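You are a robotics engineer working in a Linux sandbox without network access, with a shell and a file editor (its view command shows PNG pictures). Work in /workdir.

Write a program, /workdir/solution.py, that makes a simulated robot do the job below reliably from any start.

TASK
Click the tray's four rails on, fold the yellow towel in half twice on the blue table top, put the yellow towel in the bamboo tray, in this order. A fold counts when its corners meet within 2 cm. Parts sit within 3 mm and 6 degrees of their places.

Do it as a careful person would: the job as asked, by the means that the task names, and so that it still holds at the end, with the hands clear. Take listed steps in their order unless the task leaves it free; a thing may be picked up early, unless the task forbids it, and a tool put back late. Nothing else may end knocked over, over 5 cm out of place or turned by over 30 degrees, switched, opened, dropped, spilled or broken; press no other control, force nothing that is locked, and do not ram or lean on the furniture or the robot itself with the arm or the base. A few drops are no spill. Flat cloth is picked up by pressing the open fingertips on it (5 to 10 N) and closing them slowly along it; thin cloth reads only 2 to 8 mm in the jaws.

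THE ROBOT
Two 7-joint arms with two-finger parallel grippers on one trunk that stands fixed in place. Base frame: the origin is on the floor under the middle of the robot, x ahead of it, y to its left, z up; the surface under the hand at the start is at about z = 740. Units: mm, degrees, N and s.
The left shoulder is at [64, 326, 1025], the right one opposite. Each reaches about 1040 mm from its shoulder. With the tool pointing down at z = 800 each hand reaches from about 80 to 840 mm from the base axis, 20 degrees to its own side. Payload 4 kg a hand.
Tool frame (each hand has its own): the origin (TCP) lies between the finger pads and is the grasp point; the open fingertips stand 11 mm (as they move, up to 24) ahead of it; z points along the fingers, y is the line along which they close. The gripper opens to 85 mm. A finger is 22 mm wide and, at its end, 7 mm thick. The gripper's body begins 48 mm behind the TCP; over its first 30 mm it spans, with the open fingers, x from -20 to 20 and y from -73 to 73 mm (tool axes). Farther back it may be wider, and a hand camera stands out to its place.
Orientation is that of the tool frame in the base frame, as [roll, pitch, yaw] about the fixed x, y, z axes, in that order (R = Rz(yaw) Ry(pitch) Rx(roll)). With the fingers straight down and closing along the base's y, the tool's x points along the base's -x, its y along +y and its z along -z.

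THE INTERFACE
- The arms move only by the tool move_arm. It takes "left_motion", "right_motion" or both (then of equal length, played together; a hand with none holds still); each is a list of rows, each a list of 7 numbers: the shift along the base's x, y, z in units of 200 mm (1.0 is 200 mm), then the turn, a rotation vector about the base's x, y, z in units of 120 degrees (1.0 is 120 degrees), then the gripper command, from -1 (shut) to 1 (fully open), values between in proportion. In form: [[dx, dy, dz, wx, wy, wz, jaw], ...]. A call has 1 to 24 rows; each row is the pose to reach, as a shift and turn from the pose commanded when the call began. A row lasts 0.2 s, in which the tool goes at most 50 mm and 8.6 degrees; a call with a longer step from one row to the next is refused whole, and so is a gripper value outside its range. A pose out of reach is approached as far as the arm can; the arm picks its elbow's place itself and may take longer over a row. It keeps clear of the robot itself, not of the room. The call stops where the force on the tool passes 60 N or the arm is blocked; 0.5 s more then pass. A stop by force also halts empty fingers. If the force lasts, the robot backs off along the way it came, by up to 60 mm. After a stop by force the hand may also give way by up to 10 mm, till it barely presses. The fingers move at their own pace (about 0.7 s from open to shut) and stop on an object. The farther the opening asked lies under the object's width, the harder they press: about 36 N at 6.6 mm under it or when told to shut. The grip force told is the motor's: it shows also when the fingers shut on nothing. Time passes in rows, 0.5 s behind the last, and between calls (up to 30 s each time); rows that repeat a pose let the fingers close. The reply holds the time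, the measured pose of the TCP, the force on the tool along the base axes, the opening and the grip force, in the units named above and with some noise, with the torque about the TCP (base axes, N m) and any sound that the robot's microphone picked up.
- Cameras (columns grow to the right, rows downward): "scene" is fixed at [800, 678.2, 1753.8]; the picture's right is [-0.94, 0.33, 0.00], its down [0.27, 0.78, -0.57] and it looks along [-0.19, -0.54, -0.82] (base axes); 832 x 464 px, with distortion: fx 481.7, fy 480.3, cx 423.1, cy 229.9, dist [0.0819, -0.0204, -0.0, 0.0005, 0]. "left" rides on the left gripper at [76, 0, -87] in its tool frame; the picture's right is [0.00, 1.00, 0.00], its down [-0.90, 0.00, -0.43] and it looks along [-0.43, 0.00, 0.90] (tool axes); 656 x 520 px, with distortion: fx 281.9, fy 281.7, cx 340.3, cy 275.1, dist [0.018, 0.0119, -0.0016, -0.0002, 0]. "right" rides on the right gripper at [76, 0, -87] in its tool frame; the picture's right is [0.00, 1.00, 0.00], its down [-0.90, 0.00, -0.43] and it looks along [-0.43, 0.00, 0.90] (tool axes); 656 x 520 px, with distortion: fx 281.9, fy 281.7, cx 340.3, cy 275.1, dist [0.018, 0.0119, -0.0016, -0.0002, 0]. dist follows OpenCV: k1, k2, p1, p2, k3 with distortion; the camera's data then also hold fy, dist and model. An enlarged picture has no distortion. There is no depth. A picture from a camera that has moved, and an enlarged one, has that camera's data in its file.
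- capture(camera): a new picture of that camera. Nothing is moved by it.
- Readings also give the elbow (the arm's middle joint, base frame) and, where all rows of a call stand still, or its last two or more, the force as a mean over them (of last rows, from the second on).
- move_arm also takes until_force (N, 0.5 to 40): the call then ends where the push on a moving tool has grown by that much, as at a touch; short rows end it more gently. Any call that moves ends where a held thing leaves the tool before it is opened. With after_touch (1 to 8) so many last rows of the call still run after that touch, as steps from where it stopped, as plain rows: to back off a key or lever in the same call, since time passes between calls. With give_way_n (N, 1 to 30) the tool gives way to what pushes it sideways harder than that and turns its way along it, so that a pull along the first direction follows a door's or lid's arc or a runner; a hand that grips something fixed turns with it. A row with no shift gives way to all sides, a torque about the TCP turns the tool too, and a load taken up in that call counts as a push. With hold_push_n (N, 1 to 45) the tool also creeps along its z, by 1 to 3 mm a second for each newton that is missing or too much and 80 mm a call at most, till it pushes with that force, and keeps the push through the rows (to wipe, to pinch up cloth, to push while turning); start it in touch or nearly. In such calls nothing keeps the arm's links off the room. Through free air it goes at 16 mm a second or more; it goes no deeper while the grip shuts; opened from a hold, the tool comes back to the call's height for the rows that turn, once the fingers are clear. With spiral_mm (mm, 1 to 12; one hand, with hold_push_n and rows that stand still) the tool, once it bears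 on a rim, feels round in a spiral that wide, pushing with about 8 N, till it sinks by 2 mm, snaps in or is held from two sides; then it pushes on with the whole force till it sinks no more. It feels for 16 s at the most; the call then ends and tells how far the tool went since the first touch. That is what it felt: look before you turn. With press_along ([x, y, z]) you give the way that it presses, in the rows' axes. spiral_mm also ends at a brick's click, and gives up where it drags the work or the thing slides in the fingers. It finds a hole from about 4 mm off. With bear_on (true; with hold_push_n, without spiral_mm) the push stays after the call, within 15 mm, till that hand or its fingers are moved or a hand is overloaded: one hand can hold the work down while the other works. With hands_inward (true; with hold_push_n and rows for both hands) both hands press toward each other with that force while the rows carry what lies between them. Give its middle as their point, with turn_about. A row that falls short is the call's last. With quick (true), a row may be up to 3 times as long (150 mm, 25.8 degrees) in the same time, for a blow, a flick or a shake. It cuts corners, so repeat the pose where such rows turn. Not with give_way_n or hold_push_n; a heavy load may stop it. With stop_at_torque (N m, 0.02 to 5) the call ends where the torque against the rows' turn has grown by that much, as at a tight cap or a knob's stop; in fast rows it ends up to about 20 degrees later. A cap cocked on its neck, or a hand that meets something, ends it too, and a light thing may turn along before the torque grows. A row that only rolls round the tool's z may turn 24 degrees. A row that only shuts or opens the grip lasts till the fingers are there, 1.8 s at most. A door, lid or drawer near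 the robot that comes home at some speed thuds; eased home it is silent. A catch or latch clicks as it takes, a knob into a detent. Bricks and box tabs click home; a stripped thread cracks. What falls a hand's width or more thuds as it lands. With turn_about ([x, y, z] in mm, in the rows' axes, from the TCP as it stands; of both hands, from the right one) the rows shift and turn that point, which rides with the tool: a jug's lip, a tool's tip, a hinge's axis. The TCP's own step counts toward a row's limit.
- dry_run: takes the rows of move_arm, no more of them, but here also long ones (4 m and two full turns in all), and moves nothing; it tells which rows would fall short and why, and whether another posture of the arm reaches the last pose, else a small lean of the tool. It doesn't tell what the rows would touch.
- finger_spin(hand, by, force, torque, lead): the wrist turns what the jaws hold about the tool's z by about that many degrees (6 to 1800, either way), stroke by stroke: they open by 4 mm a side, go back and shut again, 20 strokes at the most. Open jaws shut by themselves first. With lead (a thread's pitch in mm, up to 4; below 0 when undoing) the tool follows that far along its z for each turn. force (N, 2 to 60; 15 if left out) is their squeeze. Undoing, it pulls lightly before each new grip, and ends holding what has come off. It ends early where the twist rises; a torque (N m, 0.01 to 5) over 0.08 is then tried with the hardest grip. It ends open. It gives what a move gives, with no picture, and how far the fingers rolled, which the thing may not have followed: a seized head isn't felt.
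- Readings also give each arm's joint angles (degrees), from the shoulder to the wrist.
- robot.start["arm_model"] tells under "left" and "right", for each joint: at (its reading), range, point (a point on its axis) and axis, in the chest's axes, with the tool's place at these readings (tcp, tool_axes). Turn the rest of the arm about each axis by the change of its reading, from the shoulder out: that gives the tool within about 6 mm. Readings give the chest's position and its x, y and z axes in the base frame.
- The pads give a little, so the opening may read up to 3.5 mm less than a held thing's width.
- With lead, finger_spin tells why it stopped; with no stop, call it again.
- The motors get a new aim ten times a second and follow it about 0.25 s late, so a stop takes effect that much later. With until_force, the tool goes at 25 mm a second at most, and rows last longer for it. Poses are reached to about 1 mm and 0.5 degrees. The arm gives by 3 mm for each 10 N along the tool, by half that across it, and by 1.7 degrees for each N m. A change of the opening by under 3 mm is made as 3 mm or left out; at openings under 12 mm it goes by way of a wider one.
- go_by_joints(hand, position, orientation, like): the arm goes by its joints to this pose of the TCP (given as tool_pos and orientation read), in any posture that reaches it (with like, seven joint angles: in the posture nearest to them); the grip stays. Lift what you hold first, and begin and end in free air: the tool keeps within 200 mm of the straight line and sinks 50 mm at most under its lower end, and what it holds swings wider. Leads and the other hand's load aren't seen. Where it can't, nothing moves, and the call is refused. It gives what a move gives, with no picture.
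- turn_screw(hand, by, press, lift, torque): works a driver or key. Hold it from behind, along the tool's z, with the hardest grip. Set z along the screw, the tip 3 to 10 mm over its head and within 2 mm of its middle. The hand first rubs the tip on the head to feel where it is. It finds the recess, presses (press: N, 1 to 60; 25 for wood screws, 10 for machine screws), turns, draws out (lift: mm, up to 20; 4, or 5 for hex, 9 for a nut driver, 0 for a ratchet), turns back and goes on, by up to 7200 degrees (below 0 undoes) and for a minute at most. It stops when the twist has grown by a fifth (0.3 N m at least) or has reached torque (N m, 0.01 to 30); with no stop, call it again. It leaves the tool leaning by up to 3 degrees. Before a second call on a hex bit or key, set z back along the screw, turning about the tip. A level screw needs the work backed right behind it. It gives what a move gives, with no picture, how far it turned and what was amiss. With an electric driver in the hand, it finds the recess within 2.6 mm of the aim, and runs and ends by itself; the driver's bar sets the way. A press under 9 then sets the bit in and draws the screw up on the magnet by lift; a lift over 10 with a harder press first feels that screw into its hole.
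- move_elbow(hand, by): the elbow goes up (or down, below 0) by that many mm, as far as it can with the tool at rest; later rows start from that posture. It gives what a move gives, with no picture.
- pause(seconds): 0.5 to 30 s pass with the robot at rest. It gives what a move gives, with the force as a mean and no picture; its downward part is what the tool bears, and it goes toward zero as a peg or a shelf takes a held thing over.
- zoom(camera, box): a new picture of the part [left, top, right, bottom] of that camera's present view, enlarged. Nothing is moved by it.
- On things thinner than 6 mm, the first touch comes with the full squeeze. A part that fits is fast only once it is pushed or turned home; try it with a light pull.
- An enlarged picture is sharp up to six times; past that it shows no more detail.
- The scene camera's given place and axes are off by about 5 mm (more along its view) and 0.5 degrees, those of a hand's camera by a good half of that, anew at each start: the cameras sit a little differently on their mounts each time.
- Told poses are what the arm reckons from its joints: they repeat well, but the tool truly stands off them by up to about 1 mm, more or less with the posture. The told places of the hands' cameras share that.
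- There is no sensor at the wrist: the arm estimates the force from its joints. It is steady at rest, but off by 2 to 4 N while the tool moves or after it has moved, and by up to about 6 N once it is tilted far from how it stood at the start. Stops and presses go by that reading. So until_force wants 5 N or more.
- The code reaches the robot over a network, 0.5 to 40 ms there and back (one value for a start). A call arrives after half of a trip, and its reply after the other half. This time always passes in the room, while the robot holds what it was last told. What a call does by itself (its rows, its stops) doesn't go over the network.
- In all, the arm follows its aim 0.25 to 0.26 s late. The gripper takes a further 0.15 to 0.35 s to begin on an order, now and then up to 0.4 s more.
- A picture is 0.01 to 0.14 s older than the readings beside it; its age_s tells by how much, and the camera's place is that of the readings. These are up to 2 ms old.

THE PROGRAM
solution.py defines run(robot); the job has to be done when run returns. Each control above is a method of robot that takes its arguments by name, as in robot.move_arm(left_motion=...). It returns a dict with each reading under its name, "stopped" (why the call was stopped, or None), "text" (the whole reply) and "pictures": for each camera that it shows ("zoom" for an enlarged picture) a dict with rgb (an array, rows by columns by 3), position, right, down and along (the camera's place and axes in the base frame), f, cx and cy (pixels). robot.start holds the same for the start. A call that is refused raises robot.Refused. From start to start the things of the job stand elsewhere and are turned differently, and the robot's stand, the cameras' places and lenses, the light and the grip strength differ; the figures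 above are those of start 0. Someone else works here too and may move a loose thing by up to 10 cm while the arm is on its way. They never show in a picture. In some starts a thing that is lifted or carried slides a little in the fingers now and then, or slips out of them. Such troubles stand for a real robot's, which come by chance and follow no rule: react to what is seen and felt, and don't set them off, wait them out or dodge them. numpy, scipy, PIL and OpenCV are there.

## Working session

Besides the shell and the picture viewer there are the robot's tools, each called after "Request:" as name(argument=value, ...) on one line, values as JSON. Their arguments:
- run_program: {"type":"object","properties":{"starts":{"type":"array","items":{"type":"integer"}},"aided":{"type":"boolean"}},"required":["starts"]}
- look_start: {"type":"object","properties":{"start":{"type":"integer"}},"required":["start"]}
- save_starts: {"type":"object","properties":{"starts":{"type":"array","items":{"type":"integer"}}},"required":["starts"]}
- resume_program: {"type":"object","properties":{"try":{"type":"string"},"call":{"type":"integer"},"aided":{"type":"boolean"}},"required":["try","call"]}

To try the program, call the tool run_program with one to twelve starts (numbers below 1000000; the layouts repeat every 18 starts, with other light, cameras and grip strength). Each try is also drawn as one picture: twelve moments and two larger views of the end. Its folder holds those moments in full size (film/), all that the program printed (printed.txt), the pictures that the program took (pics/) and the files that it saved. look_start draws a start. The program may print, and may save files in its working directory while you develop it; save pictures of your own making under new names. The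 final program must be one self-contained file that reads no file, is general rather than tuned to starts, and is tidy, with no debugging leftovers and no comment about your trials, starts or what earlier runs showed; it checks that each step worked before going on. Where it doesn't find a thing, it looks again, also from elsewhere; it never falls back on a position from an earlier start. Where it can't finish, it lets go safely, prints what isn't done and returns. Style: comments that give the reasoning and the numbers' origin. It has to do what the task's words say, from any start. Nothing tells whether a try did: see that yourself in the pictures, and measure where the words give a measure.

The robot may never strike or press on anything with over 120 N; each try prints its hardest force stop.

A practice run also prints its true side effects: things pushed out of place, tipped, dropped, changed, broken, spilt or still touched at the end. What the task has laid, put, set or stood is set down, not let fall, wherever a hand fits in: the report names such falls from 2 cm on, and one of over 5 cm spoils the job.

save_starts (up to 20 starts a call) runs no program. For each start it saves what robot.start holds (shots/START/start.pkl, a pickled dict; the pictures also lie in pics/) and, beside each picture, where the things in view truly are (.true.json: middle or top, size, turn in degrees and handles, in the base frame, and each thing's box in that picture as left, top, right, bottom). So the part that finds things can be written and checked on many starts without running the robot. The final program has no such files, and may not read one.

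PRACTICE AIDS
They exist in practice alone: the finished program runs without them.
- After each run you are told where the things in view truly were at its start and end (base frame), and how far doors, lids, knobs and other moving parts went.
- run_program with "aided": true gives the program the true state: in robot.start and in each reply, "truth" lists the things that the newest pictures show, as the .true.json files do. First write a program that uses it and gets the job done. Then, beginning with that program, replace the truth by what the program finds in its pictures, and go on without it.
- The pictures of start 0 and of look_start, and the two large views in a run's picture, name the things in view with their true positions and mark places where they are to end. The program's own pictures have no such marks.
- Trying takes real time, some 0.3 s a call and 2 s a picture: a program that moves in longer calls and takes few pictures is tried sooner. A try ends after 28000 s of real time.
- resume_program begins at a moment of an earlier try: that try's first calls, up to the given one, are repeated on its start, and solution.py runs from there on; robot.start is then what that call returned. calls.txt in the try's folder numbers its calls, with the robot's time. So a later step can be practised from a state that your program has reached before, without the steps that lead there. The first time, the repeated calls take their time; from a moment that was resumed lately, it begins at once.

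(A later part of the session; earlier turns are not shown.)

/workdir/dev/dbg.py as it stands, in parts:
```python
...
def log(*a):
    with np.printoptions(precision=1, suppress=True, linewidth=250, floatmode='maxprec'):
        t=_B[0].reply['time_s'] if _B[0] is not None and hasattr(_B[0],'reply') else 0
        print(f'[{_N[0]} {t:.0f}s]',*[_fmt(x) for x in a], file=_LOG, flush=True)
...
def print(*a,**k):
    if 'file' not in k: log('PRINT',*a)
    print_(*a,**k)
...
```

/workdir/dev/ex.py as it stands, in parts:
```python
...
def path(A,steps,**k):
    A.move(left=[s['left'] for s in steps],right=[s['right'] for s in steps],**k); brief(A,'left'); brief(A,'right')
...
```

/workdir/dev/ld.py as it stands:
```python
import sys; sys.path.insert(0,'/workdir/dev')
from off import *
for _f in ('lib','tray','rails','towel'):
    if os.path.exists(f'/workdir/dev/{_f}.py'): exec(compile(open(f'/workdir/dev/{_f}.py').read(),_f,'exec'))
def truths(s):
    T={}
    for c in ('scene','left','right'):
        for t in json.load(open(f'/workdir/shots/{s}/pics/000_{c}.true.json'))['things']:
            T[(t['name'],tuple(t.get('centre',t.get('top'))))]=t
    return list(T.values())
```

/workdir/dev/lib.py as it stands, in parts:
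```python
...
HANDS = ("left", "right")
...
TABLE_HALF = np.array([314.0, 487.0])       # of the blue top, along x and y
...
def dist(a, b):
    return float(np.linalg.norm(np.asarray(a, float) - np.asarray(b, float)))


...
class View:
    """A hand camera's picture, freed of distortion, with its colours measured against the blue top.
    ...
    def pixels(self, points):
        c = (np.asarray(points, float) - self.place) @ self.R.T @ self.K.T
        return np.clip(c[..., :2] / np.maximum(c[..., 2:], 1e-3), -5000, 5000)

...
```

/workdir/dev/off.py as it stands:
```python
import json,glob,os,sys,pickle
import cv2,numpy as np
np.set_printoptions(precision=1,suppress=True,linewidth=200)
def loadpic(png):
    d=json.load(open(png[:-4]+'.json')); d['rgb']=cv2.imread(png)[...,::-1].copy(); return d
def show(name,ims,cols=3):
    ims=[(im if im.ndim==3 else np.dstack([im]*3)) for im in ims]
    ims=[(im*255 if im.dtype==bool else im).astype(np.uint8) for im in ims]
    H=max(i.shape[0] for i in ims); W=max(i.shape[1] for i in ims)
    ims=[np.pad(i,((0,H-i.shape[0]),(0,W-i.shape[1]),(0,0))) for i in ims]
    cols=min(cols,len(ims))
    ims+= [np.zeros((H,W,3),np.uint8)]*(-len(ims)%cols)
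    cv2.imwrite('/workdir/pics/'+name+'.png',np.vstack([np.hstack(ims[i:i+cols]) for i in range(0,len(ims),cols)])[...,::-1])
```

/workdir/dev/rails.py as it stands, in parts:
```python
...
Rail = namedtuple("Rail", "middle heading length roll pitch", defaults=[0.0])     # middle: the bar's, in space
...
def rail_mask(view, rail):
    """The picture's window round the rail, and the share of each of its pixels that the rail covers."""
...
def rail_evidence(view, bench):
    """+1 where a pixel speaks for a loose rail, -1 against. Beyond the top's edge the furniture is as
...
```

Request:
run_program(starts=[18,20,24,25,27,28,30,31,34,35], aided=true)

```text
start 18: the program ran to its end; ended at 334 s after 208 calls; force stops 0; side effects: none; picture: runs/028_start18/film.png
truly, at the start (base frame, mm): bamboo tray middle [610.0, -247.0, 758.0], turned 133.0 degrees; long tray rail middle [459.0, 405.0, 747.0], turned 127.0 degrees; long tray rail middle [460.0, 184.0, 747.0], turned -9.0 degrees; short tray rail middle [704.0, 421.0, 747.0], turned 152.0 degrees; short tray rail middle [584.0, 247.0, 747.0], turned -49.0 degrees; yellow towel middle [619.0, 59.0, 760.0], its own corners [[558.0, 159.0, 741.0], [555.0, 16.0, 741.0], [733.0, -3.0, 741.0], [678.0, 187.0, 741.0]], 22% lying open; bamboo tray top [610.0, -247.0, 748.0], turned -47.0 degrees
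truly, at the end (base frame, mm): bamboo tray middle [610.0, -247.0, 758.0], turned 133.0 degrees; long tray rail middle [682.0, -324.0, 779.0], turned 133.0 degrees; long tray rail middle [537.0, -169.0, 779.0], turned 133.0 degrees; short tray rail middle [505.0, -344.0, 779.0], turned -47.0 degrees; short tray rail middle [714.0, -149.0, 779.0], turned -47.0 degrees; yellow towel middle [619.0, 59.0, 760.0], its own corners [[558.0, 159.0, 741.0], [555.0, 16.0, 741.0], [733.0, -3.0, 741.0], [678.0, 187.0, 741.0]], 22% lying open; blue table top top [670.0, 35.0, 740.0], turned 90.0 degrees; bamboo tray top [610.0, -247.0, 748.0], turned -47.0 degrees
Trying again, because the jaws missed the rail
Trying again, because the tray is not where it was
Trying again, because stopped in row 10 (left hand): the held thing left the tool; the commanded pose is now the measured one
Trying again, because the rail does not sit right in the hand

start 20: the program ran to its end; ended at 257 s after 167 calls; force stops 0; side effects: none; picture: runs/028_start20/film.png
truly, at the start (base frame, mm): bamboo tray middle [658.0, -403.0, 758.0], turned -31.0 degrees; long tray rail middle [519.0, 318.0, 747.0], turned 91.0 degrees; long tray rail middle [629.0, 225.0, 753.0], turned -116.0 degrees; short tray rail middle [720.0, 97.0, 747.0], turned -152.0 degrees; short tray rail middle [451.0, -65.0, 747.0], turned -96.0 degrees; yellow towel middle [657.0, -98.0, 760.0], its own corners [[625.0, 14.0, 741.0], [577.0, -127.0, 749.0], [754.0, -172.0, 742.0], [769.0, -8.0, 751.0]], 21% lying open; blue table top top [671.0, -115.0, 740.0], turned 90.0 degrees; bamboo tray top [658.0, -403.0, 748.0], turned 149.0 degrees; cutlery divider middle [511.0, 460.0, 795.0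], turned -90.0 degrees; cutlery divider middle [475.0, 460.0, 795.0], turned -90.0 degrees; cutlery holder middle [608.0, 460.0, 784.0], turned -90.0 degrees; divider packing middle [493.0, 460.0, 752.0], turned -90.0 degrees; drain bung middle [413.0, 460.0, 751.0], turned -90.0 degrees
truly, at the end (base frame, mm): bamboo tray middle [626.0, -399.0, 758.0], turned -30.0 degrees; long tray rail middle [717.0, -453.0, 779.0], turned 149.0 degrees; long tray rail middle [534.0, -346.0, 779.0], turned -31.0 degrees; short tray rail middle [553.0, -523.0, 779.0], turned -31.0 degrees; short tray rail middle [698.0, -276.0, 779.0], turned -30.0 degrees; yellow towel middle [657.0, -98.0, 760.0], its own corners [[625.0, 14.0, 741.0], [577.0, -127.0, 749.0], [754.0, -172.0, 742.0], [769.0, -8.0, 751.0]], 21% lying open; bamboo tray top [626.0, -399.0, 748.0], turned 150.0 degrees
Trying again, because the jaws missed the rail

start 24: the program ran to its end; ended at 245 s after 157 calls; force stops 0; side effects: none; picture: runs/028_start24/film.png
truly, at the start (base frame, mm): bamboo tray middle [626.0, -293.0, 758.0], turned -28.0 degrees; long tray rail middle [453.0, 408.0, 753.0], turned -92.0 degrees; long tray rail middle [520.0, 298.0, 753.0], turned -101.0 degrees; short tray rail middle [525.0, 214.0, 747.0], turned 7.0 degrees; short tray rail middle [437.0, 31.0, 747.0], turned -98.0 degrees; yellow towel middle [569.0, 9.0, 760.0], its own corners [[508.0, 109.0, 741.0], [505.0, -34.0, 741.0], [683.0, -53.0, 741.0], [629.0, 137.0, 741.0]], 22% lying open; blue table top top [621.0, -15.0, 740.0], turned 90.0 degrees; bamboo tray top [626.0, -293.0, 748.0], turned 152.0 degrees; cutlery divider middle [461.0, 560.0, 795.0], turned -90.0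 degrees; cutlery divider middle [425.0, 560.0, 795.0], turned -90.0 degrees; cutlery holder middle [558.0, 560.0, 784.0], turned -90.0 degrees; divider packing middle [443.0, 560.0, 752.0], turned -90.0 degrees
truly, at the end (base frame, mm): bamboo tray middle [625.0, -293.0, 758.0], turned -28.0 degrees; long tray rail middle [532.0, -243.0, 779.0], turned 152.0 degrees; long tray rail middle [719.0, -343.0, 779.0], turned -28.0 degrees; short tray rail middle [559.0, -419.0, 779.0], turned -28.0 degrees; short tray rail middle [692.0, -167.0, 779.0], turned -28.0 degrees; yellow towel middle [569.0, 9.0, 760.0], its own corners [[508.0, 109.0, 741.0], [505.0, -34.0, 741.0], [683.0, -53.0, 741.0], [629.0, 137.0, 741.0]], 22% lying open; blue table top top [621.0, -15.0, 740.0], turned 90.0 degrees; bamboo tray top [625.0, -293.0, 748.0], turned 152.0 degrees

start 25: the program ran to its end; ended at 499 s after 285 calls; force stops 0; side effects: none; picture: runs/028_start25/film.png
truly, at the start (base frame, mm): bamboo tray middle [660.0, -311.0, 758.0], turned 83.0 degrees; long tray rail middle [576.0, 399.0, 747.0], turned 109.0 degrees; long tray rail middle [623.0, 314.0, 753.0], turned -92.0 degrees; short tray rail middle [718.0, 141.0, 747.0], turned -23.0 degrees; short tray rail middle [431.0, 84.0, 747.0], turned -107.0 degrees; yellow towel middle [619.0, -41.0, 760.0], its own corners [[558.0, 59.0, 741.0], [555.0, -84.0, 741.0], [733.0, -103.0, 741.0], [679.0, 87.0, 741.0]], 22% lying open; blue table top top [671.0, -65.0, 740.0], turned 90.0 degrees; bamboo tray top [660.0, -311.0, 748.0], turned -97.0 degrees; cutlery divider middle [475.0, 510.0, 795.0], turned -90.0 degrees; cutlery divider middle [511.0, 510.0, 795.0], turned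 -90.0 degrees; divider packing middle [493.0, 510.0, 752.0], turned -90.0 degrees; cutlery holder middle [608.0, 510.0, 784.0], turned -90.0 degrees; drain bung middle [413.0, 510.0, 751.0], turned -90.0 degrees; glass prong middle [497.0, 595.0, 801.0], turned -90.0 degrees; glass prong middle [541.0, 595.0, 801.0], turned -90.0 degrees; glass prong middle [585.0, 595.0, 801.0], turned -90.0 degrees
truly, at the end (base frame, mm): bamboo tray middle [585.0, -313.0, 758.0], turned 83.0 degrees; long tray rail middle [599.0, -208.0, 779.0], turned 83.0 degrees; long tray rail middle [572.0, -419.0, 779.0], turned -97.0 degrees; short tray rail middle [443.0, -295.0, 779.0], turned 83.0 degrees; short tray rail middle [727.0, -331.0, 779.0], turned 83.0 degrees; yellow towel middle [619.0, -41.0, 760.0], its own corners [[558.0, 59.0, 741.0], [555.0, -84.0, 741.0], [733.0, -103.0, 741.0], [679.0, 87.0, 741.0]], 22% lying open; blue table top top [671.0, -65.0, 740.0], turned 90.0 degrees; bamboo tray top [585.0, -313.0, 748.0], turned -97.0 degrees
Trying again, because stopped in row 14 (right hand): the held thing left the tool; the commanded pose is now the measured one
Trying again, because the jaws missed the rail
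Trying again, because the rail did not click home

start 27: the program ran to its end; ended at 318 s after 195 calls; force stops 0; side effects: none; picture: runs/028_start27/film.png
truly, at the start (base frame, mm): bamboo tray middle [502.0, -352.0, 758.0], turned 10.0 degrees; long tray rail middle [504.0, 406.0, 747.0], turned 133.0 degrees; long tray rail middle [407.0, 265.0, 753.0], turned -82.0 degrees; short tray rail middle [534.0, 175.0, 747.0], turned -145.0 degrees; short tray rail middle [322.0, 39.0, 747.0], turned 93.0 degrees; yellow towel middle [519.0, -41.0, 760.0], its own corners [[458.0, 59.0, 741.0], [455.0, -84.0, 741.0], [633.0, -103.0, 741.0], [579.0, 87.0, 741.0]], 22% lying open; blue table top top [570.0, -65.0, 740.0], turned 90.0 degrees; bamboo tray top [502.0, -352.0, 748.0], turned -170.0 degrees; cutlery holder middle [508.0, 510.0, 784.0], turned -90.0 degrees; cutlery divider middle [411.0, 510.0, 795.0], turned -90.0 degrees; cutlery divider middle [375.0, 510.0, 795.0], turned -90.0 degrees; divider packing middle [393.0, 510.0, 752.0], turned -90.0 degrees; drain bung middle [313.0, 510.0, 751.0], turned -90.0 degrees; glass prong middle [485.0, 595.0, 801.0], turned -90.0 degrees; glass prong middle [529.0, 595.0, 801.0], turned -90.0 degrees
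truly, at the end (base frame, mm): bamboo tray middle [502.0, -351.0, 758.0], turned 10.0 degrees; long tray rail middle [607.0, -332.0, 779.0], turned 10.0 degrees; long tray rail middle [398.0, -370.0, 779.0], turned -170.0 degrees; short tray rail middle [477.0, -210.0, 779.0], turned 10.0 degrees; short tray rail middle [528.0, -492.0, 779.0], turned 10.0 degrees; yellow towel middle [519.0, -41.0, 760.0], its own corners [[458.0, 59.0, 741.0], [455.0, -84.0, 741.0], [633.0, -103.0, 741.0], [579.0, 87.0, 741.0]], 22% lying open; blue table top top [570.0, -65.0, 740.0], turned 90.0 degrees; bamboo tray top [502.0, -351.0, 748.0], turned -170.0 degrees
Trying again, because the tray is not where it was
Trying again, because the tray is not where it was

start 28: the program ran to its end; ended at 1132 s after 748 calls; force stops 0; side effects: linen rail0 is still touched; picture: runs/028_start28/film.png
truly, at the start (base frame, mm): bamboo tray middle [428.0, -419.0, 758.0], turned 112.0 degrees; long tray rail middle [351.0, 402.0, 747.0], turned 72.0 degrees; long tray rail middle [606.0, 278.0, 747.0], turned -16.0 degrees; short tray rail middle [321.0, 299.0, 753.0], turned 19.0 degrees; short tray rail middle [368.0, 159.0, 747.0], turned -171.0 degrees; yellow towel middle [517.0, 4.0, 760.0], its own corners [[454.0, 113.0, 741.0], [449.0, -36.0, 741.0], [605.0, -86.0, 741.0], [612.0, 114.0, 741.0]], 23% lying open; blue table top top [520.0, -15.0, 740.0], turned 90.0 degrees; bamboo tray top [428.0, -419.0, 748.0], turned -68.0 degrees; cutlery holder middle [458.0, 560.0, 784.0], turned -90.0 degrees; cutlery divider middle [325.0, 560.0, 795.0], turned -90.0 degrees
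truly, at the end (base frame, mm): bamboo tray middle [423.0, -419.0, 758.0], turned 111.0 degrees; long tray rail middle [395.0, -430.0, 985.0], turned 111.0 degrees; long tray rail middle [341.0, -87.0, 753.0], turned 165.0 degrees; short tray rail middle [321.0, 299.0, 753.0], turned 19.0 degrees; short tray rail middle [557.0, -367.0, 779.0], turned -69.0 degrees; yellow towel middle [517.0, 4.0, 760.0], its own corners [[454.0, 113.0, 741.0], [449.0, -36.0, 741.0], [605.0, -86.0, 741.0], [612.0, 114.0, 741.0]], 23% lying open; bamboo tray top [423.0, -419.0, 748.0], turned -69.0 degrees; cutlery divider middle [361.0, 560.0, 795.0], turned -90.0 degrees; cutlery divider middle [325.0, 560.0, 795.0], turned -90.0 degrees; cutlery holder middle [458.0, 560.0, 784.0], turned -90.0 degrees; divider packing middle [343.0, 560.0, 752.0], turned -90.0 degrees; glass prong middle [391.0, 645.0, 801.0], turned -90.0 degrees; glass prong middle [435.0, 645.0, 801.0], turned -90.0 degrees; glass prong middle [347.0, 645.0, 801.0], turned -90.0 degrees; drain bung middle [263.0, 560.0, 751.0], turned -90.0 degrees; glass prong middle [479.0, 645.0, 801.0], turned -90.0 degrees
Trying again, because the tray is not where it was
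Trying again, because the tray is not where it was
Trying again, because the tray is not where it was
Trying again, because the tray is not where it was
Trying again, because the tray is not where it was
Trying again, because the tray is not where it was
Trying again, because the tray is not where it was
Trying again, because the tray is not where it was
Trying again, because the tray is not where it was
Trying again, because the tray is not where it was
Trying again, because the tray is not where it was
Trying again, because the tray is not where it was
Trying again, because the tray is not where it was
Trying again, because the tray is not where it was
Trying again, because the tray is not where it was
Trying again, because the tray is not where it was
Trying again, because the tray is not where it was
Trying again, because the tray is not where it was
Trying again, because the tray is not where it was
Trying again, because the tray is not where it was
Trying again, because the tray is not where it was
Trying again, because the tray is not where it was
Trying again, because the tray is not where it was
Trying again, because the tray is not where it was
Trying again, because the tray is not where it was
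Trying again, because the tray is not where it was
Trying again, because the tray is not where it was
Trying again, because the tray is not where it was
Trying again, because the tray is not where it was

start 30: the program ran to its end; ended at 497 s after 387 calls; force stops 0; side effects: none; picture: runs/028_start30/film.png
truly, at the start (base frame, mm): bamboo tray middle [557.0, -399.0, 758.0], turned 103.0 degrees; long tray rail middle [626.0, 284.0, 753.0], turned -67.0 degrees; long tray rail middle [563.0, 366.0, 747.0], turned 90.0 degrees; short tray rail middle [606.0, 68.0, 747.0], turned -179.0 degrees; short tray rail middle [468.0, 121.0, 747.0], turned -110.0 degrees; yellow towel middle [626.0, -103.0, 759.0], its own corners [[580.0, 7.0, 741.0], [550.0, -140.0, 741.0], [728.0, -201.0, 741.0], [721.0, -1.0, 741.0]], 22% lying open; blue table top top [621.0, -115.0, 740.0], turned 90.0 degrees; bamboo tray top [557.0, -399.0, 748.0], turned -77.0 degrees; cutlery divider middle [461.0, 460.0, 795.0], turned -90.0 degrees; cutlery divider middle [425.0, 460.0, 795.0], turned -90.0 degrees
truly, at the end (base frame, mm): bamboo tray middle [557.0, -399.0, 758.0], turned 103.0 degrees; long tray rail middle [579.0, 246.0, 753.0], turned -69.0 degrees; long tray rail middle [456.0, 206.0, 747.0], turned -135.0 degrees; short tray rail middle [697.0, -368.0, 779.0], turned -77.0 degrees; short tray rail middle [418.0, -431.0, 779.0], turned -77.0 degrees; yellow towel middle [626.0, -103.0, 759.0], its own corners [[580.0, 7.0, 741.0], [550.0, -140.0, 741.0], [728.0, -201.0, 741.0], [721.0, -1.0, 741.0]], 22% lying open; bamboo tray top [557.0, -399.0, 748.0], turned -77.0 degrees; cutlery divider middle [461.0, 460.0, 795.0], turned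 -90.0 degrees; cutlery holder middle [558.0, 460.0, 784.0], turned -90.0 degrees; divider packing middle [443.0, 460.0, 752.0], turned -90.0 degrees; drain bung middle [363.0, 460.0, 751.0], turned -90.0 degrees; glass prong middle [491.0, 545.0, 801.0], turned -90.0 degrees; glass prong middle [447.0, 545.0, 801.0], turned -90.0 degrees; glass prong middle [535.0, 545.0, 801.0], turned -90.0 degrees; prong packing middle [513.0, 545.0, 753.0], turned -90.0 degrees; glass prong middle [579.0, 545.0, 801.0], turned -90.0 degrees
Trying again, because the jaws missed the rail
Trying again, because the jaws missed the rail
Trying again, because the jaws missed the rail
Trying again, because the jaws missed the rail
Trying again, because the jaws missed the rail
Trying again, because the jaws missed the rail
Trying again, because the jaws missed the rail
Trying again, because the jaws missed the rail
Trying again, because the jaws missed the rail
Trying again, because the jaws missed the rail
Trying again, because the jaws missed the rail
Trying again, because the jaws missed the rail
Trying again, because the jaws missed the rail
Trying again, because the jaws missed the rail
Trying again, because the jaws missed the rail
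Trying again, because the jaws missed the rail
Trying again, because the jaws missed the rail
Trying again, because the jaws missed the rail
Trying again, because the jaws missed the rail
Trying again, because the jaws missed the rail
Trying again, because the jaws missed the rail
Trying again, because the jaws missed the rail
Trying again, because the jaws missed the rail
Trying again, because the jaws missed the rail
Trying again, because the jaws missed the rail
Trying again, because the jaws missed the rail
Trying again, because the jaws missed the rail

start 31: the program ran to its end; ended at 740 s after 408 calls; force stops 0; side effects: none; picture: runs/028_start31/film.png
truly, at the start (base frame, mm): bamboo tray middle [532.0, -330.0, 758.0], turned -119.0 degrees; long tray rail middle [451.0, 317.0, 753.0], turned -79.0 degrees; long tray rail middle [489.0, 421.0, 747.0], turned -76.0 degrees; short tray rail middle [467.0, 174.0, 747.0], turned -77.0 degrees; short tray rail middle [358.0, 92.0, 747.0], turned -113.0 degrees; yellow towel middle [519.0, -41.0, 760.0], its own corners [[458.0, 59.0, 741.0], [455.0, -84.0, 741.0], [633.0, -103.0, 741.0], [579.0, 87.0, 741.0]], 22% lying open; blue table top top [571.0, -65.0, 740.0], turned 90.0 degrees; bamboo tray top [532.0, -330.0, 748.0], turned 61.0 degrees; cutlery divider middle [411.0, 510.0, 795.0], turned -90.0 degrees; cutlery holder middle [508.0, 510.0, 784.0], turned -90.0 degrees; cutlery divider middle [375.0, 510.0, 795.0], turned -90.0 degrees; divider packing middle [393.0, 510.0, 752.0], turned -90.0 degrees; glass prong middle [485.0, 595.0, 801.0], turned -90.0 degrees; glass prong middle [529.0, 595.0, 801.0], turned -90.0 degrees; glass prong middle [441.0, 595.0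, 801.0], turned -90.0 degrees; drain bung middle [313.0, 510.0, 751.0], turned -90.0 degrees
truly, at the end (base frame, mm): bamboo tray middle [533.0, -332.0, 758.0], turned -120.0 degrees; long tray rail middle [585.0, -240.0, 779.0], turned -120.0 degrees; long tray rail middle [480.0, -424.0, 779.0], turned 60.0 degrees; short tray rail middle [408.0, -262.0, 779.0], turned 60.0 degrees; short tray rail middle [657.0, -403.0, 779.0], turned 60.0 degrees; yellow towel middle [519.0, -41.0, 760.0], its own corners [[458.0, 59.0, 741.0], [455.0, -84.0, 741.0], [633.0, -103.0, 741.0], [579.0, 87.0, 741.0]], 22% lying open; blue table top top [571.0, -65.0, 740.0], turned 90.0 degrees; bamboo tray top [533.0, -332.0, 748.0], turned 60.0 degrees
Trying again, because the rail does not sit right in the hand
Trying again, because the rail did not click home
Trying again, because the rail does not sit right in the hand
Trying again, because the rail did not click home
Trying again, because the rail did not click home
Trying again, because the rail does not sit right in the hand

start 34: the program ran to its end; ended at 289 s after 174 calls; force stops 0; side effects: none; picture: runs/028_start34/film.png
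truly, at the start (base frame, mm): bamboo tray middle [559.0, -289.0, 758.0], turned -170.0 degrees; long tray rail middle [568.0, 462.0, 747.0], turned 51.0 degrees; long tray rail middle [594.0, 332.0, 747.0], turned -82.0 degrees; short tray rail middle [625.0, 254.0, 747.0], turned -175.0 degrees; short tray rail middle [521.0, 112.0, 747.0], turned -116.0 degrees; yellow towel middle [729.0, -12.0, 759.0], its own corners [[663.0, 98.0, 741.0], [650.0, -60.0, 741.0], [835.0, -84.0, 744.0], [811.0, 103.0, 741.0]], 25% lying open; bamboo tray top [559.0, -289.0, 748.0], turned 10.0 degrees; cutlery divider middle [525.0, 560.0, 795.0], turned -90.0 degrees; cutlery divider middle [561.0, 560.0, 795.0], turned -90.0 degrees; drain bung middle [463.0, 560.0, 751.0], turned -90.0 degrees; divider packing middle [543.0, 560.0, 752.0], turned -90.0 degrees
truly, at the end (base frame, mm): bamboo tray middle [559.0, -289.0, 758.0], turned -170.0 degrees; long tray rail middle [664.0, -270.0, 779.0], turned 10.0 degrees; long tray rail middle [455.0, -308.0, 779.0], turned 10.0 degrees; short tray rail middle [534.0, -149.0, 779.0], turned 10.0 degrees; short tray rail middle [585.0, -430.0, 779.0], turned 10.0 degrees; yellow towel middle [729.0, -12.0, 759.0], its own corners [[663.0, 98.0, 741.0], [650.0, -60.0, 741.0], [835.0, -84.0, 744.0], [811.0, 103.0, 741.0]], 25% lying open; bamboo tray top [559.0, -289.0, 748.0], turned 10.0 degrees
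Trying again, because the tray is not where it was

start 35: the program ran to its end; ended at 257 s after 161 calls; force stops 0; side effects: none; picture: runs/028_start35/film.png
truly, at the start (base frame, mm): bamboo tray middle [598.0, -316.0, 758.0], turned 92.0 degrees; long tray rail middle [381.0, 124.0, 747.0], turned 102.0 degrees; long tray rail middle [365.0, 356.0, 747.0], turned -120.0 degrees; short tray rail middle [432.0, 240.0, 753.0], turned -1.0 degrees; short tray rail middle [639.0, 174.0, 747.0], turned -108.0 degrees; yellow towel middle [519.0, -41.0, 760.0], its own corners [[458.0, 59.0, 741.0], [455.0, -84.0, 741.0], [633.0, -103.0, 741.0], [579.0, 87.0, 741.0]], 22% lying open; blue table top top [571.0, -65.0, 740.0], turned 90.0 degrees; bamboo tray top [598.0, -316.0, 748.0], turned -88.0 degrees; cutlery divider middle [411.0, 510.0, 795.0], turned -90.0 degrees; cutlery holder middle [508.0, 510.0, 784.0], turned -90.0 degrees; cutlery divider middle [375.0, 510.0, 795.0], turned -90.0 degrees; divider packing middle [393.0, 510.0, 752.0], turned -90.0 degrees; drain bung middle [313.0, 510.0, 751.0], turned -90.0 degrees; glass prong middle [485.0, 595.0, 801.0], turned -90.0 degrees; glass prong middle [529.0, 595.0, 801.0], turned -90.0 degrees; glass prong middle [441.0, 595.0, 801.0], turned -90.0 degrees
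truly, at the end (base frame, mm): bamboo tray middle [598.0, -315.0, 758.0], turned 92.0 degrees; long tray rail middle [603.0, -421.0, 779.0], turned 92.0 degrees; long tray rail middle [594.0, -209.0, 779.0], turned 92.0 degrees; short tray rail middle [455.0, -321.0, 779.0], turned -87.0 degrees; short tray rail middle [741.0, -309.0, 779.0], turned -88.0 degrees; yellow towel middle [519.0, -41.0, 760.0], its own corners [[458.0, 59.0, 741.0], [455.0, -84.0, 741.0], [633.0, -103.0, 741.0], [579.0, 87.0, 741.0]], 22% lying open; blue table top top [571.0, -65.0, 740.0], turned 90.0 degrees; bamboo tray top [598.0, -315.0, 748.0], turned -88.0 degrees
Trying again, because the jaws missed the rail
```

```bash
cd /workdir/runs && f(){ grep -v -e "> hand_over" -e check_rails -e "  STOP" -e "> set_down" -e "> seat" -e heard 028_start$1/log.txt | cut -c1-190 | sed -n $2p; }; echo 30; f 30 6,12; echo 31; f 31 1,50; echo 25; f 25 1,40; grep -c reset 028_*/log.txt
```

```text
30
[76 126s] < measure_rail ([562.8 372.2 747.5] 180.4 210.0 90.0 0.00) left true ([563. 366. 747.] 90.0 90)
[76 126s] > move_rail left ([562.8 372.2 747.5] 180.4 210.0 90.0 0.00)
[89 144s]   reset left
[96 154s] < measure_rail ([460.3 210.2 747.5] 135.4 210.0 90.0 0.00) left true ([456. 206. 747.] -135.0 90)
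[100 159s] PRINT Trying again, because the jaws missed the rail
[107 166s] < measure_rail ([461.1 210.  747.5] 135.0 210.0 90.0 0.00) left true ([456. 206. 747.] -135.0 90)
[111 171s] PRINT Trying again, because the jaws missed the rail
31
[15 33s] < calibrate_on_tray None [ 532.9 -330.   150.6] [-1.9 -0.6 -3.9  0.   0.   0. ] table [572. -68.]
[22 44s] < measure_rail ([352.5  92.2 747.5] 246.9 140.0 90.0 0.00) left true ([358.  92. 747.] -113.0 90)
[34 62s] < rail_in_hand -10.8 true (-10.8 0.55 19.3 0) tray [ 532.7 -329.7  150.6] ([ 532. -330.  758.] -119.0 0)
[48 84s] < measure_rail ([461.8 171.8 747.5] 283.3 140.0 90.0 0.00) left true ([467. 174. 747.] -77.0 90)
[60 102s] < rail_in_hand -11.1 true (-11.1 1.11 17.9 1) tray [ 533.2 -329.6  150.7] ([ 532. -330.  758.] -119.0 0)
[74 120s] < measure_rail ([449.6 318.  760. ] 11.1 210.0 0.00 0.00) left true ([451. 317. 753.] -79.0 0)
[74 120s] > move_rail left ([449.6 318.  760. ] 11.1 210.0 0.00 0.00)
[92 140s] < measure_rail ([445.2 226.8 760. ] 15.5 210.0 0.00 0.00) left true ([446. 225. 753.] -75.0 0)
[96 146s] < measure_rail ([446.9 225.7 760. ] 15.0 210.0 0.00 0.00) right true ([446. 225. 753.] -75.0 0)
[103 156s] < rail_in_hand 6.95 true (0.42 -0.34 18.0 0) tray [ 533.3 -330.   150.6] ([ 532. -329.  758.] -119.0 0)
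[109 166s] PRINT Trying again, because the rail does not sit right in the hand
[122 187s] < measure_rail ([ 340.2 -105.9  760. ] 90.9 210.0 0.00 0.00) left true ([ 339. -105.  753.] 1.00 0)
[126 193s] < measure_rail ([ 340.1 -105.2  760. ] 90.4 210.0 0.00 0.00) right true ([ 339. -105.  753.] 1.00 0)
[133 203s] < rail_in_hand 6.70 true (-0.96 0.49 19.0 0) tray [ 533.4 -329.9  150.6] ([ 532. -329.  758.] -119.0 0)
[139 213s] < rail_in_hand 19.7 true (0.17 0.10 19.3 1) tray [ 534.2 -329.9  150.6] ([ 532. -329.  758.] -119.0 0)
[145 237s] < rail_in_hand 22.4 true (-0.61 0.46 15.7 0) tray [ 533.5 -329.8  150.6] ([ 532. -329.  758.] -119.0 0)
[151 262s] < rail_in_hand 9.20 true (-0.70 -0.40 12.2 0) tray [ 533.5 -329.7  150.5] ([ 532. -329.  758.] -119.0 0)
[155 273s] PRINT Trying again, because the rail did not click home
[169 292s] < measure_rail ([442.6 121.1 760. ] 30.0 210.0 0.00 0.00) left true ([445. 120. 753.] -60.0 0)
[173 298s] < measure_rail ([445.7 119.4 760. ] 30.0 210.0 0.00 0.00) right true ([445. 120. 753.] -60.0 0)
[180 309s] < rail_in_hand 24.2 true (-0.84 0.68 19.7 0) tray [ 533.5 -330.   150.5] ([ 532. -329.  758.] -119.0 0)
[186 319s] < rail_in_hand 22.4 true (-0.99 0.12 19.1 0) tray [ 533.8 -329.4  150.5] ([ 533. -329.  758.] -119.0 0)
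[192 345s] PRINT Trying again, because the rail does not sit right in the hand
[205 363s] < measure_rail ([ 340.  -106.4  760. ] 90.0 210.0 0.00 0.00) left true ([ 339. -105.  753.] 0.00 0)
[209 370s] < measure_rail ([ 340.  -104.8  760. ] 89.6 210.0 0.00 0.00) right true ([ 339. -105.  753.] 0.00 0)
[216 380s] < rail_in_hand 7.45 true (-0.56 -0.43 20.0 0) tray [ 533.6 -329.9  150.6] ([ 533. -329.  758.] -119.0 0)
[222 390s] < rail_in_hand 14.9 true (-0.76 -0.08 19.9 1) tray [ 533.1 -329.   150.5] ([ 533. -329.  758.] -119.0 0)
[228 416s] < rail_in_hand 10.2 true (-0.25 -0.37 16.1 0) tray [ 533.6 -329.4  150.5] ([ 533. -329.  758.] -119.0 0)
[234 442s] < rail_in_hand 24.9 true (0.25 0.37 13.3 0) tray [ 534.2 -332.1  150.2] ([ 533. -332.  758.] -120.0 0)
[238 466s] PRINT Trying again, because the rail did not click home
[252 486s] < measure_rail ([441.9 121.  760. ] 30.5 210.0 0.00 0.00) left true ([445. 120. 753.] -59.0 0)
[256 490s] < measure_rail ([445.6 121.2 760. ] 30.0 210.0 0.00 0.00) right true ([445. 120. 753.] -59.0 0)
[263 500s] < rail_in_hand 7.20 true (-1.01 0.35 19.2 1) tray [ 534.4 -332.4  150.2] ([ 533. -332.  758.] -120.0 0)
[269 509s] < rail_in_hand 7.20 true (-1.51 -0.18 18.8 0) tray [ 535.1 -332.2  150.2] ([ 533. -332.  758.] -120.0 0)
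[275 522s] < rail_in_hand 7.20 true (-1.55 -0.31 19.0 0) tray [ 534.5 -332.6  150.2] ([ 533. -332.  758.] -120.0 0)
[281 535s] < rail_in_hand 6.95 true (-1.31 -0.52 18.4 0) tray [ 534.7 -332.3  150.2] ([ 533. -332.  758.] -120.0 0)
[285 546s] PRINT Trying again, because the rail did not click home
[299 567s] < measure_rail ([ 339.5 -106.   760. ] 90.4 210.0 0.00 0.00) right true ([ 339. -106.  753.] 0.00 0)
[306 578s] < rail_in_hand 7.45 true (-1.44 0.10 20.0 0) tray [ 534.5 -332.1  150.2] ([ 533. -332.  758.] -120.0 0)
[312 589s] < rail_in_hand 7.95 true (-1.14 0.38 19.4 0) tray [ 534.8 -332.4  150.2] ([ 534. -332.  758.] -120.0 0)
[318 601s] < rail_in_hand 7.45 true (-1.12 -0.07 19.4 0) tray [ 534.7 -332.3  150.2] ([ 534. -332.  758.] -120.0 0)
[324 613s] PRINT Trying again, because the rail does not sit right in the hand
[337 632s] < measure_rail ([442.7 121.5 760. ] 30.0 210.0 0.00 0.00) left true ([444. 120. 753.] -60.0 0)
[341 637s] < measure_rail ([444.2 119.6 760. ] 30.0 210.0 0.00 0.00) right true ([444. 120. 753.] -60.0 0)
[348 647s] < rail_in_hand 24.4 true (0.72 -0.05 18.4 1) tray [ 535.4 -332.7  150.1] ([ 534. -332.  758.] -120.0 0)
[354 658s] < rail_in_hand 6.95 true (0.21 -0.57 18.7 1) tray [ 534.8 -332.4  150.1] ([ 534. -332.  758.] -120.0 0)
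[366 677s] < measure_rail ([488.6 428.7 747.5] 196.7 210.0 90.0 0.00) left true ([489. 421. 747.] -76.0 90)
[366 677s] > move_rail left ([488.6 428.7 747.5] 196.7 210.0 90.0 0.00)
[384 700s] < measure_rail ([413.8 242.1 747.5] 135.4 210.0 90.0 0.00) left true ([409. 237. 747.] -135.0 90)
[397 725s] < rail_in_hand -8.80 true (-10.5 0.32 18.2 1) tray [ 534.3 -333.2  150.3] ([ 533. -333.  758.] -119.0 0)
25
[15 35s] < calibrate_on_tray None [ 659.5 -310.4  172.6] [-1.2  2.9  1.3 -0.1 -0.  -0. ] table [672. -68.]
[18 40s] > drag_tray [ 587.2 -312.1  172.5]
[34 66s] < measure_rail ([429.1  89.9 747.5] 253.4 140.0 90.0 0.00) left true ([431.  84. 747.] -107.0 90)
[46 84s] < rail_in_hand -7.55 true (-8.05 -0.18 19.6 0) tray [ 585.6 -312.4  172.5] ([ 587. -313.  758.] 82.0 0)
[60 106s] < measure_rail ([709.7 138.2 747.5] 337.7 140.0 90.0 0.00) left true ([718. 141. 747.] -23.0 90)
[72 125s] < rail_in_hand -3.80 true (-4.94 -0.04 17.5 0) tray [ 584.9 -312.   172.6] ([ 586. -313.  758.] 82.0 0)
[86 146s] < measure_rail ([580.4 394.9 746. ] 21.1 210.0 180.0 0.00) left true ([576. 399. 747.] 109.0 90)
[86 146s] > move_rail left ([580.4 394.9 746. ] 21.1 210.0 180.0 0.00)
[103 170s]   reset left
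[105 176s] < measure_rail ([458.3 220.3 746. ] 285.5 210.0 180.0 0.00) left true ([466. 214. 747.] 15.0 90)
[117 197s] PRINT Trying again, because stopped in row 14 (right hand): the held thing left the tool; the commanded pose is now the measured one
[126 209s] < measure_rail ([445.9 -16.7 746. ] 75.4 210.0 180.0 0.00) left true ([442. -22. 753.] 165.0 0)
[132 218s] PRINT Trying again, because the jaws missed the rail
[139 228s] < measure_rail ([442.9  68.  747.5] 68.1 210.0 90.0 0.00) left true ([432.  66. 747.] 157.0 90)
[152 250s] < rail_in_hand -17.6 true (-18.3 0.15 18.5 0) tray [ 584.8 -312.8  172.6] ([ 586. -313.  758.] 83.0 0)
[166 269s] < measure_rail ([616.4 316.5 746. ] -1.80 210.0 180.0 0.00) left true ([623. 314. 753.] -92.0 0)
[188 304s]   reset right
[190 310s] < measure_rail ([462.1 -11.6 747.5] 285.0 210.0 90.0 0.00) left true ([468. -17. 747.] 15.0 90)
[202 328s] < rail_in_hand 22.4 true (-2.92 -0.78 18.5 1) tray [ 584.3 -312.6  172.7] ([ 585. -313.  758.] 83.0 0)
[208 339s] < rail_in_hand 19.7 true (-3.60 -0.27 21.9 0) tray [ 584.8 -312.7  172.8] ([ 585. -313.  758.] 83.0 0)
[214 364s] < rail_in_hand 19.2 true (-3.19 -0.31 20.0 0) tray [ 585.  -313.6  172.5] ([ 585. -313.  758.] 83.0 0)
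[220 388s] < rail_in_hand 2.20 true (-3.69 -0.28 16.8 0) tray [ 584.8 -312.6  172.7] ([ 585. -313.  758.] 83.0 0)
[224 398s] PRINT Trying again, because the rail did not click home
[232 409s]   reset left
[239 422s] < measure_rail ([524.2 152.2 746. ] 0.48 210.0 180.0 0.00) left true ([531. 150. 753.] 90.0 0)
[262 463s] < measure_rail ([462.8 -12.3 747.5] 284.1 210.0 90.0 0.00) left true ([468. -17. 747.] -166.0 90)
[274 482s] < rail_in_hand -6.30 true (-6.93 -0.19 21.1 1) tray [ 584.7 -312.8  172.8] ([ 585. -313.  758.] 83.0 0)
[283 495s] RAILS DONE (((599.0 -208.0 779.0) 0) ((572.0 -419.0 779.0) 0) ((443.0 -295.0 779.0) 0) ((727.0 -331.0 779.0) 0))
028_start18/log.txt:1
028_start20/log.txt:1
028_start24/log.txt:1
028_start25/log.txt:3
028_start27/log.txt:1
028_start28/log.txt:2
028_start30/log.txt:2
028_start31/log.txt:0
028_start34/log.txt:1
028_start35/log.txt:1
```

```bash
cd /workdir && cat > dev/t_inhand.py <<'E'
exec(open('/workdir/dev/ld.py').read())
import re
num=lambda s:np.array([float(x) for x in re.findall(r'-?\d+\.?\d*',s)])
def picmap(d):
    caps=[int(l.split()[0]) for l in open(d+'/calls.txt') if 'capture' in l or 'zoom' in l]
    pics=[p for p in sorted(glob.glob(d+'/pics/*.png')) if not os.path.basename(p).startswith('000')]
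    return dict(zip(caps,pics))
if __name__=='__main__':
  ims=[]
  for d in sorted(glob.glob('/workdir/runs/028_*')):
    P=picmap(d); c=0
    for l in open(d+'/log.txt'):
        if ('not where' in l or 'sit right' in l) and c<3:
            n=int(l[1:].split()[0]); c+=1
            if n in P: print(d,n,P[n],l[-30:].strip()); ims.append(loadpic(P[n])['rgb'])
  show('m',[cv2.resize(i,None,fx=.55,fy=.55) for i in ims[:12]],4)
E
python3 dev/t_inhand.py
```

```text
/workdir/runs/028_start18 47 /workdir/runs/028_start18/pics/059_right.png the tray is not where it was
/workdir/runs/028_start18 173 /workdir/runs/028_start18/pics/205_right.png oes not sit right in the hand
/workdir/runs/028_start27 107 /workdir/runs/028_start27/pics/131_right.png the tray is not where it was
/workdir/runs/028_start27 158 /workdir/runs/028_start27/pics/189_right.png the tray is not where it was
/workdir/runs/028_start28 74 /workdir/runs/028_start28/pics/094_right.png the tray is not where it was
/workdir/runs/028_start28 95 /workdir/runs/028_start28/pics/118_right.png the tray is not where it was
/workdir/runs/028_start28 120 /workdir/runs/028_start28/pics/146_right.png the tray is not where it was
/workdir/runs/028_start31 109 /workdir/runs/028_start31/pics/132_right.png oes not sit right in the hand
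/workdir/runs/028_start31 192 /workdir/runs/028_start31/pics/226_right.png oes not sit right in the hand
/workdir/runs/028_start31 324 /workdir/runs/028_start31/pics/368_right.png oes not sit right in the hand
/workdir/runs/028_start34 92 /workdir/runs/028_start34/pics/113_right.png the tray is not where it was
```

View /workdir/pics/m.png

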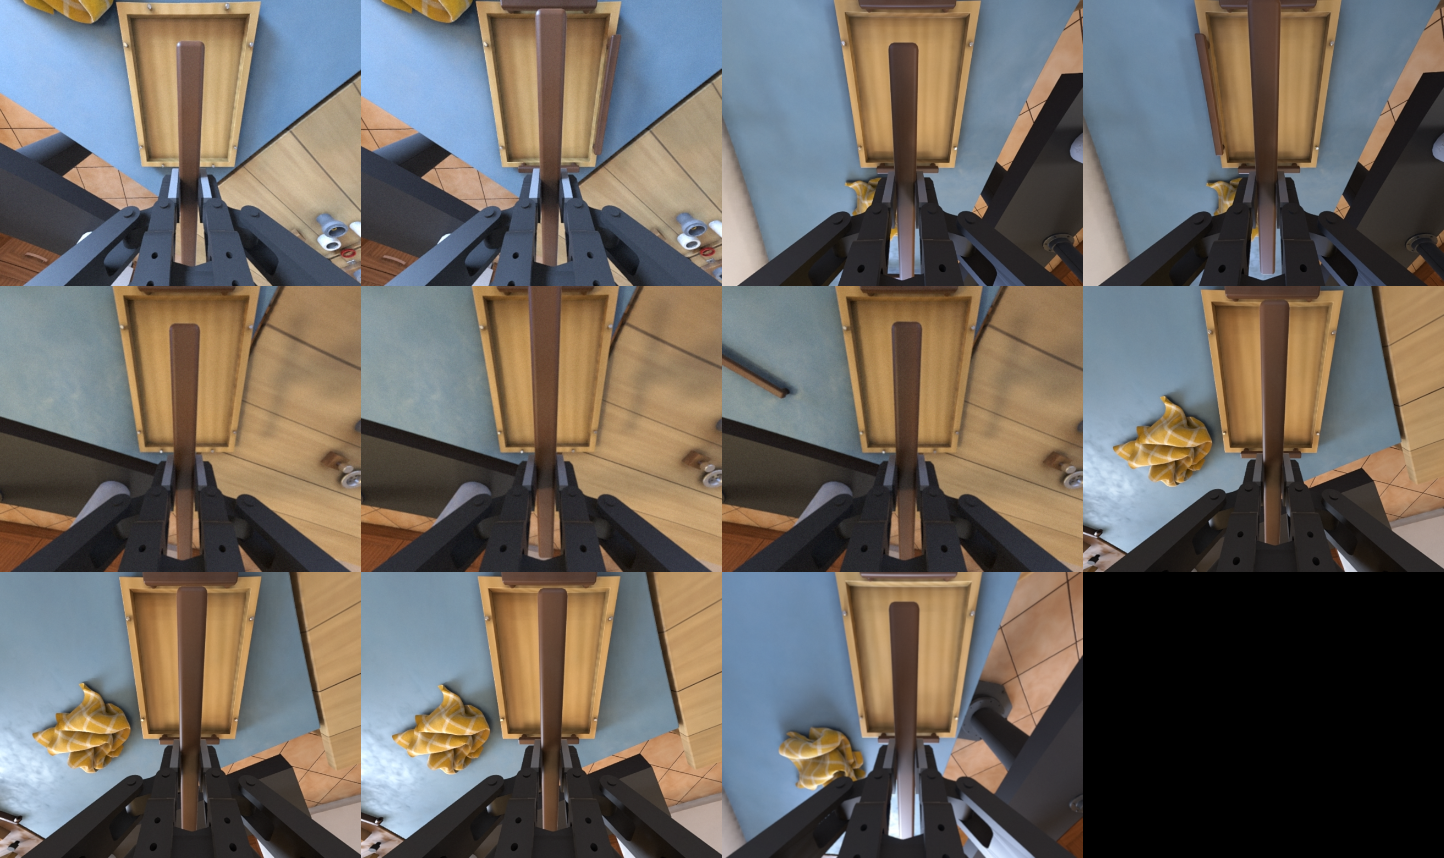

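```bash
cd /workdir && awk '$1>=95 && $1<=101' runs/028_start30/joints.txt | cut -c1-110; cat > dev/t_roll.py <<'E'
exec(open('/workdir/dev/t_inhand.py').read().split("if __name__")[0])
exec(open('/workdir/dev/railwork.py').read())
class B:
    filled=set(); tray=None
    def inside(self,xy): return (TABLE_HALF - np.abs(np.asarray(xy)[..., :2] - self.table)).min(-1)
def cases(pat='028_*'):
  for d in sorted(glob.glob('/workdir/runs/'+pat)):
    P=picmap(d); ks=sorted(P); b=B(); last=None
    for l in open(d+'/log.txt'):
        if '< calibrate' in l:
            mount=num(l.split('] [')[1].split(']')[0]); b.table=num(l.split('table')[1])
            tint={h:View(loadpic(P[k]),np.zeros(6),85).tint for h,k in zip(HANDS,ks[:2])}
        if '< measure_rail (' in l and 'true (' in l:
            n=int(l[1:].split()[0]); v=num(l.split('measure_rail')[1]); h='left' if 'left' in l else 'right'
            if last is not None and dist(last,v[7:9])<3: continue
            last=v[7:9]
            i=ks.index(n); views=[View(loadpic(P[k]),mount if h=='right' else np.zeros(6),85,tint[h]) for k in (ks[i],ks[i-1])]
            for w,k in zip(views,(ks[i],ks[i-1])): w.rgb=loadpic(P[k])['rgb']
            yield d[-7:],n,b,views,Rail(v[:3],*v[3:7]),v[7:]
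if __name__=='__main__':
    ims=[]
    for d,n,b,views,rail,t in cases('028_start25'):
        if rail.roll!=t[4]:
            print(d,n,rail,t)
            for v in views:
                w,c=rail_mask(v,rail); u=v.pixels(rail.middle).astype(int); s=np.s_[max(u[1]-130,0):u[1]+130,u[0]-45:u[0]+45]
                ims+=[v.rgb[s],(rail_evidence(v,b)[s]+1)*127]
    show('m',[cv2.resize(i,None,fx=1.5,fy=1.5) for i in ims[:24]],12)
E
python3 dev/t_roll.py
```

```text
95 move_arm 154 [434, 239, 971] [7, 15, -8, 104, 2, 61, 29] [170, 321, 1431] [400, -400, 1020] [6, 7, 21, 104,
97 move_arm 156 [482, 188, 855] [13, 32, -7, 102, 5, 46, 22] [277, 284, 1382] [400, -400, 1020] [6, 7, 21, 104
98 move_arm 157 [482, 190, 796] [14, 38, -6, 105, 6, 37, 20] [312, 271, 1357] [400, -400, 1020] [6, 7, 21, 104
99 move_arm 158 [483, 190, 789] [15, 39, -6, 106, 7, 36, 20] [315, 269, 1354] [400, -400, 1020] [6, 7, 21, 104
100 move_arm 159 [482, 190, 865] [14, 31, -7, 102, 5, 47, 21] [269, 285, 1387] [400, -400, 1020] [6, 7, 21, 10
101 move_arm 161 [526, 130, 1177] [24, 27, 2, 46, -1, 104, -22] [240, 257, 1398] [541, -356, 1179] [6, 25, 19,
start25 86 Rail(middle=array([580.4, 394.9, 746. ]), heading=np.float64(21.1), length=np.float64(210.0), roll=np.float64(180.0), pitch=np.float64(0.0)) [576. 399. 747. 109.  90.]
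start25 105 Rail(middle=array([458.3, 220.3, 746. ]), heading=np.float64(285.5), length=np.float64(210.0), roll=np.float64(180.0), pitch=np.float64(0.0)) [466. 214. 747.  15.  90.]
start25 126 Rail(middle=array([445.9, -16.7, 746. ]), heading=np.float64(75.4), length=np.float64(210.0), roll=np.float64(180.0), pitch=np.float64(0.0)) [442. -22. 753. 165.   0.]
start25 166 Rail(middle=array([616.4, 316.5, 746. ]), heading=np.float64(-1.8), length=np.float64(210.0), roll=np.float64(180.0), pitch=np.float64(0.0)) [623. 314. 753. -92.   0.]
start25 239 Rail(middle=array([524.2, 152.2, 746. ]), heading=np.float64(0.48), length=np.float64(210.0), roll=np.float64(180.0), pitch=np.float64(0.0)) [531. 150. 753.  90.   0.]
```

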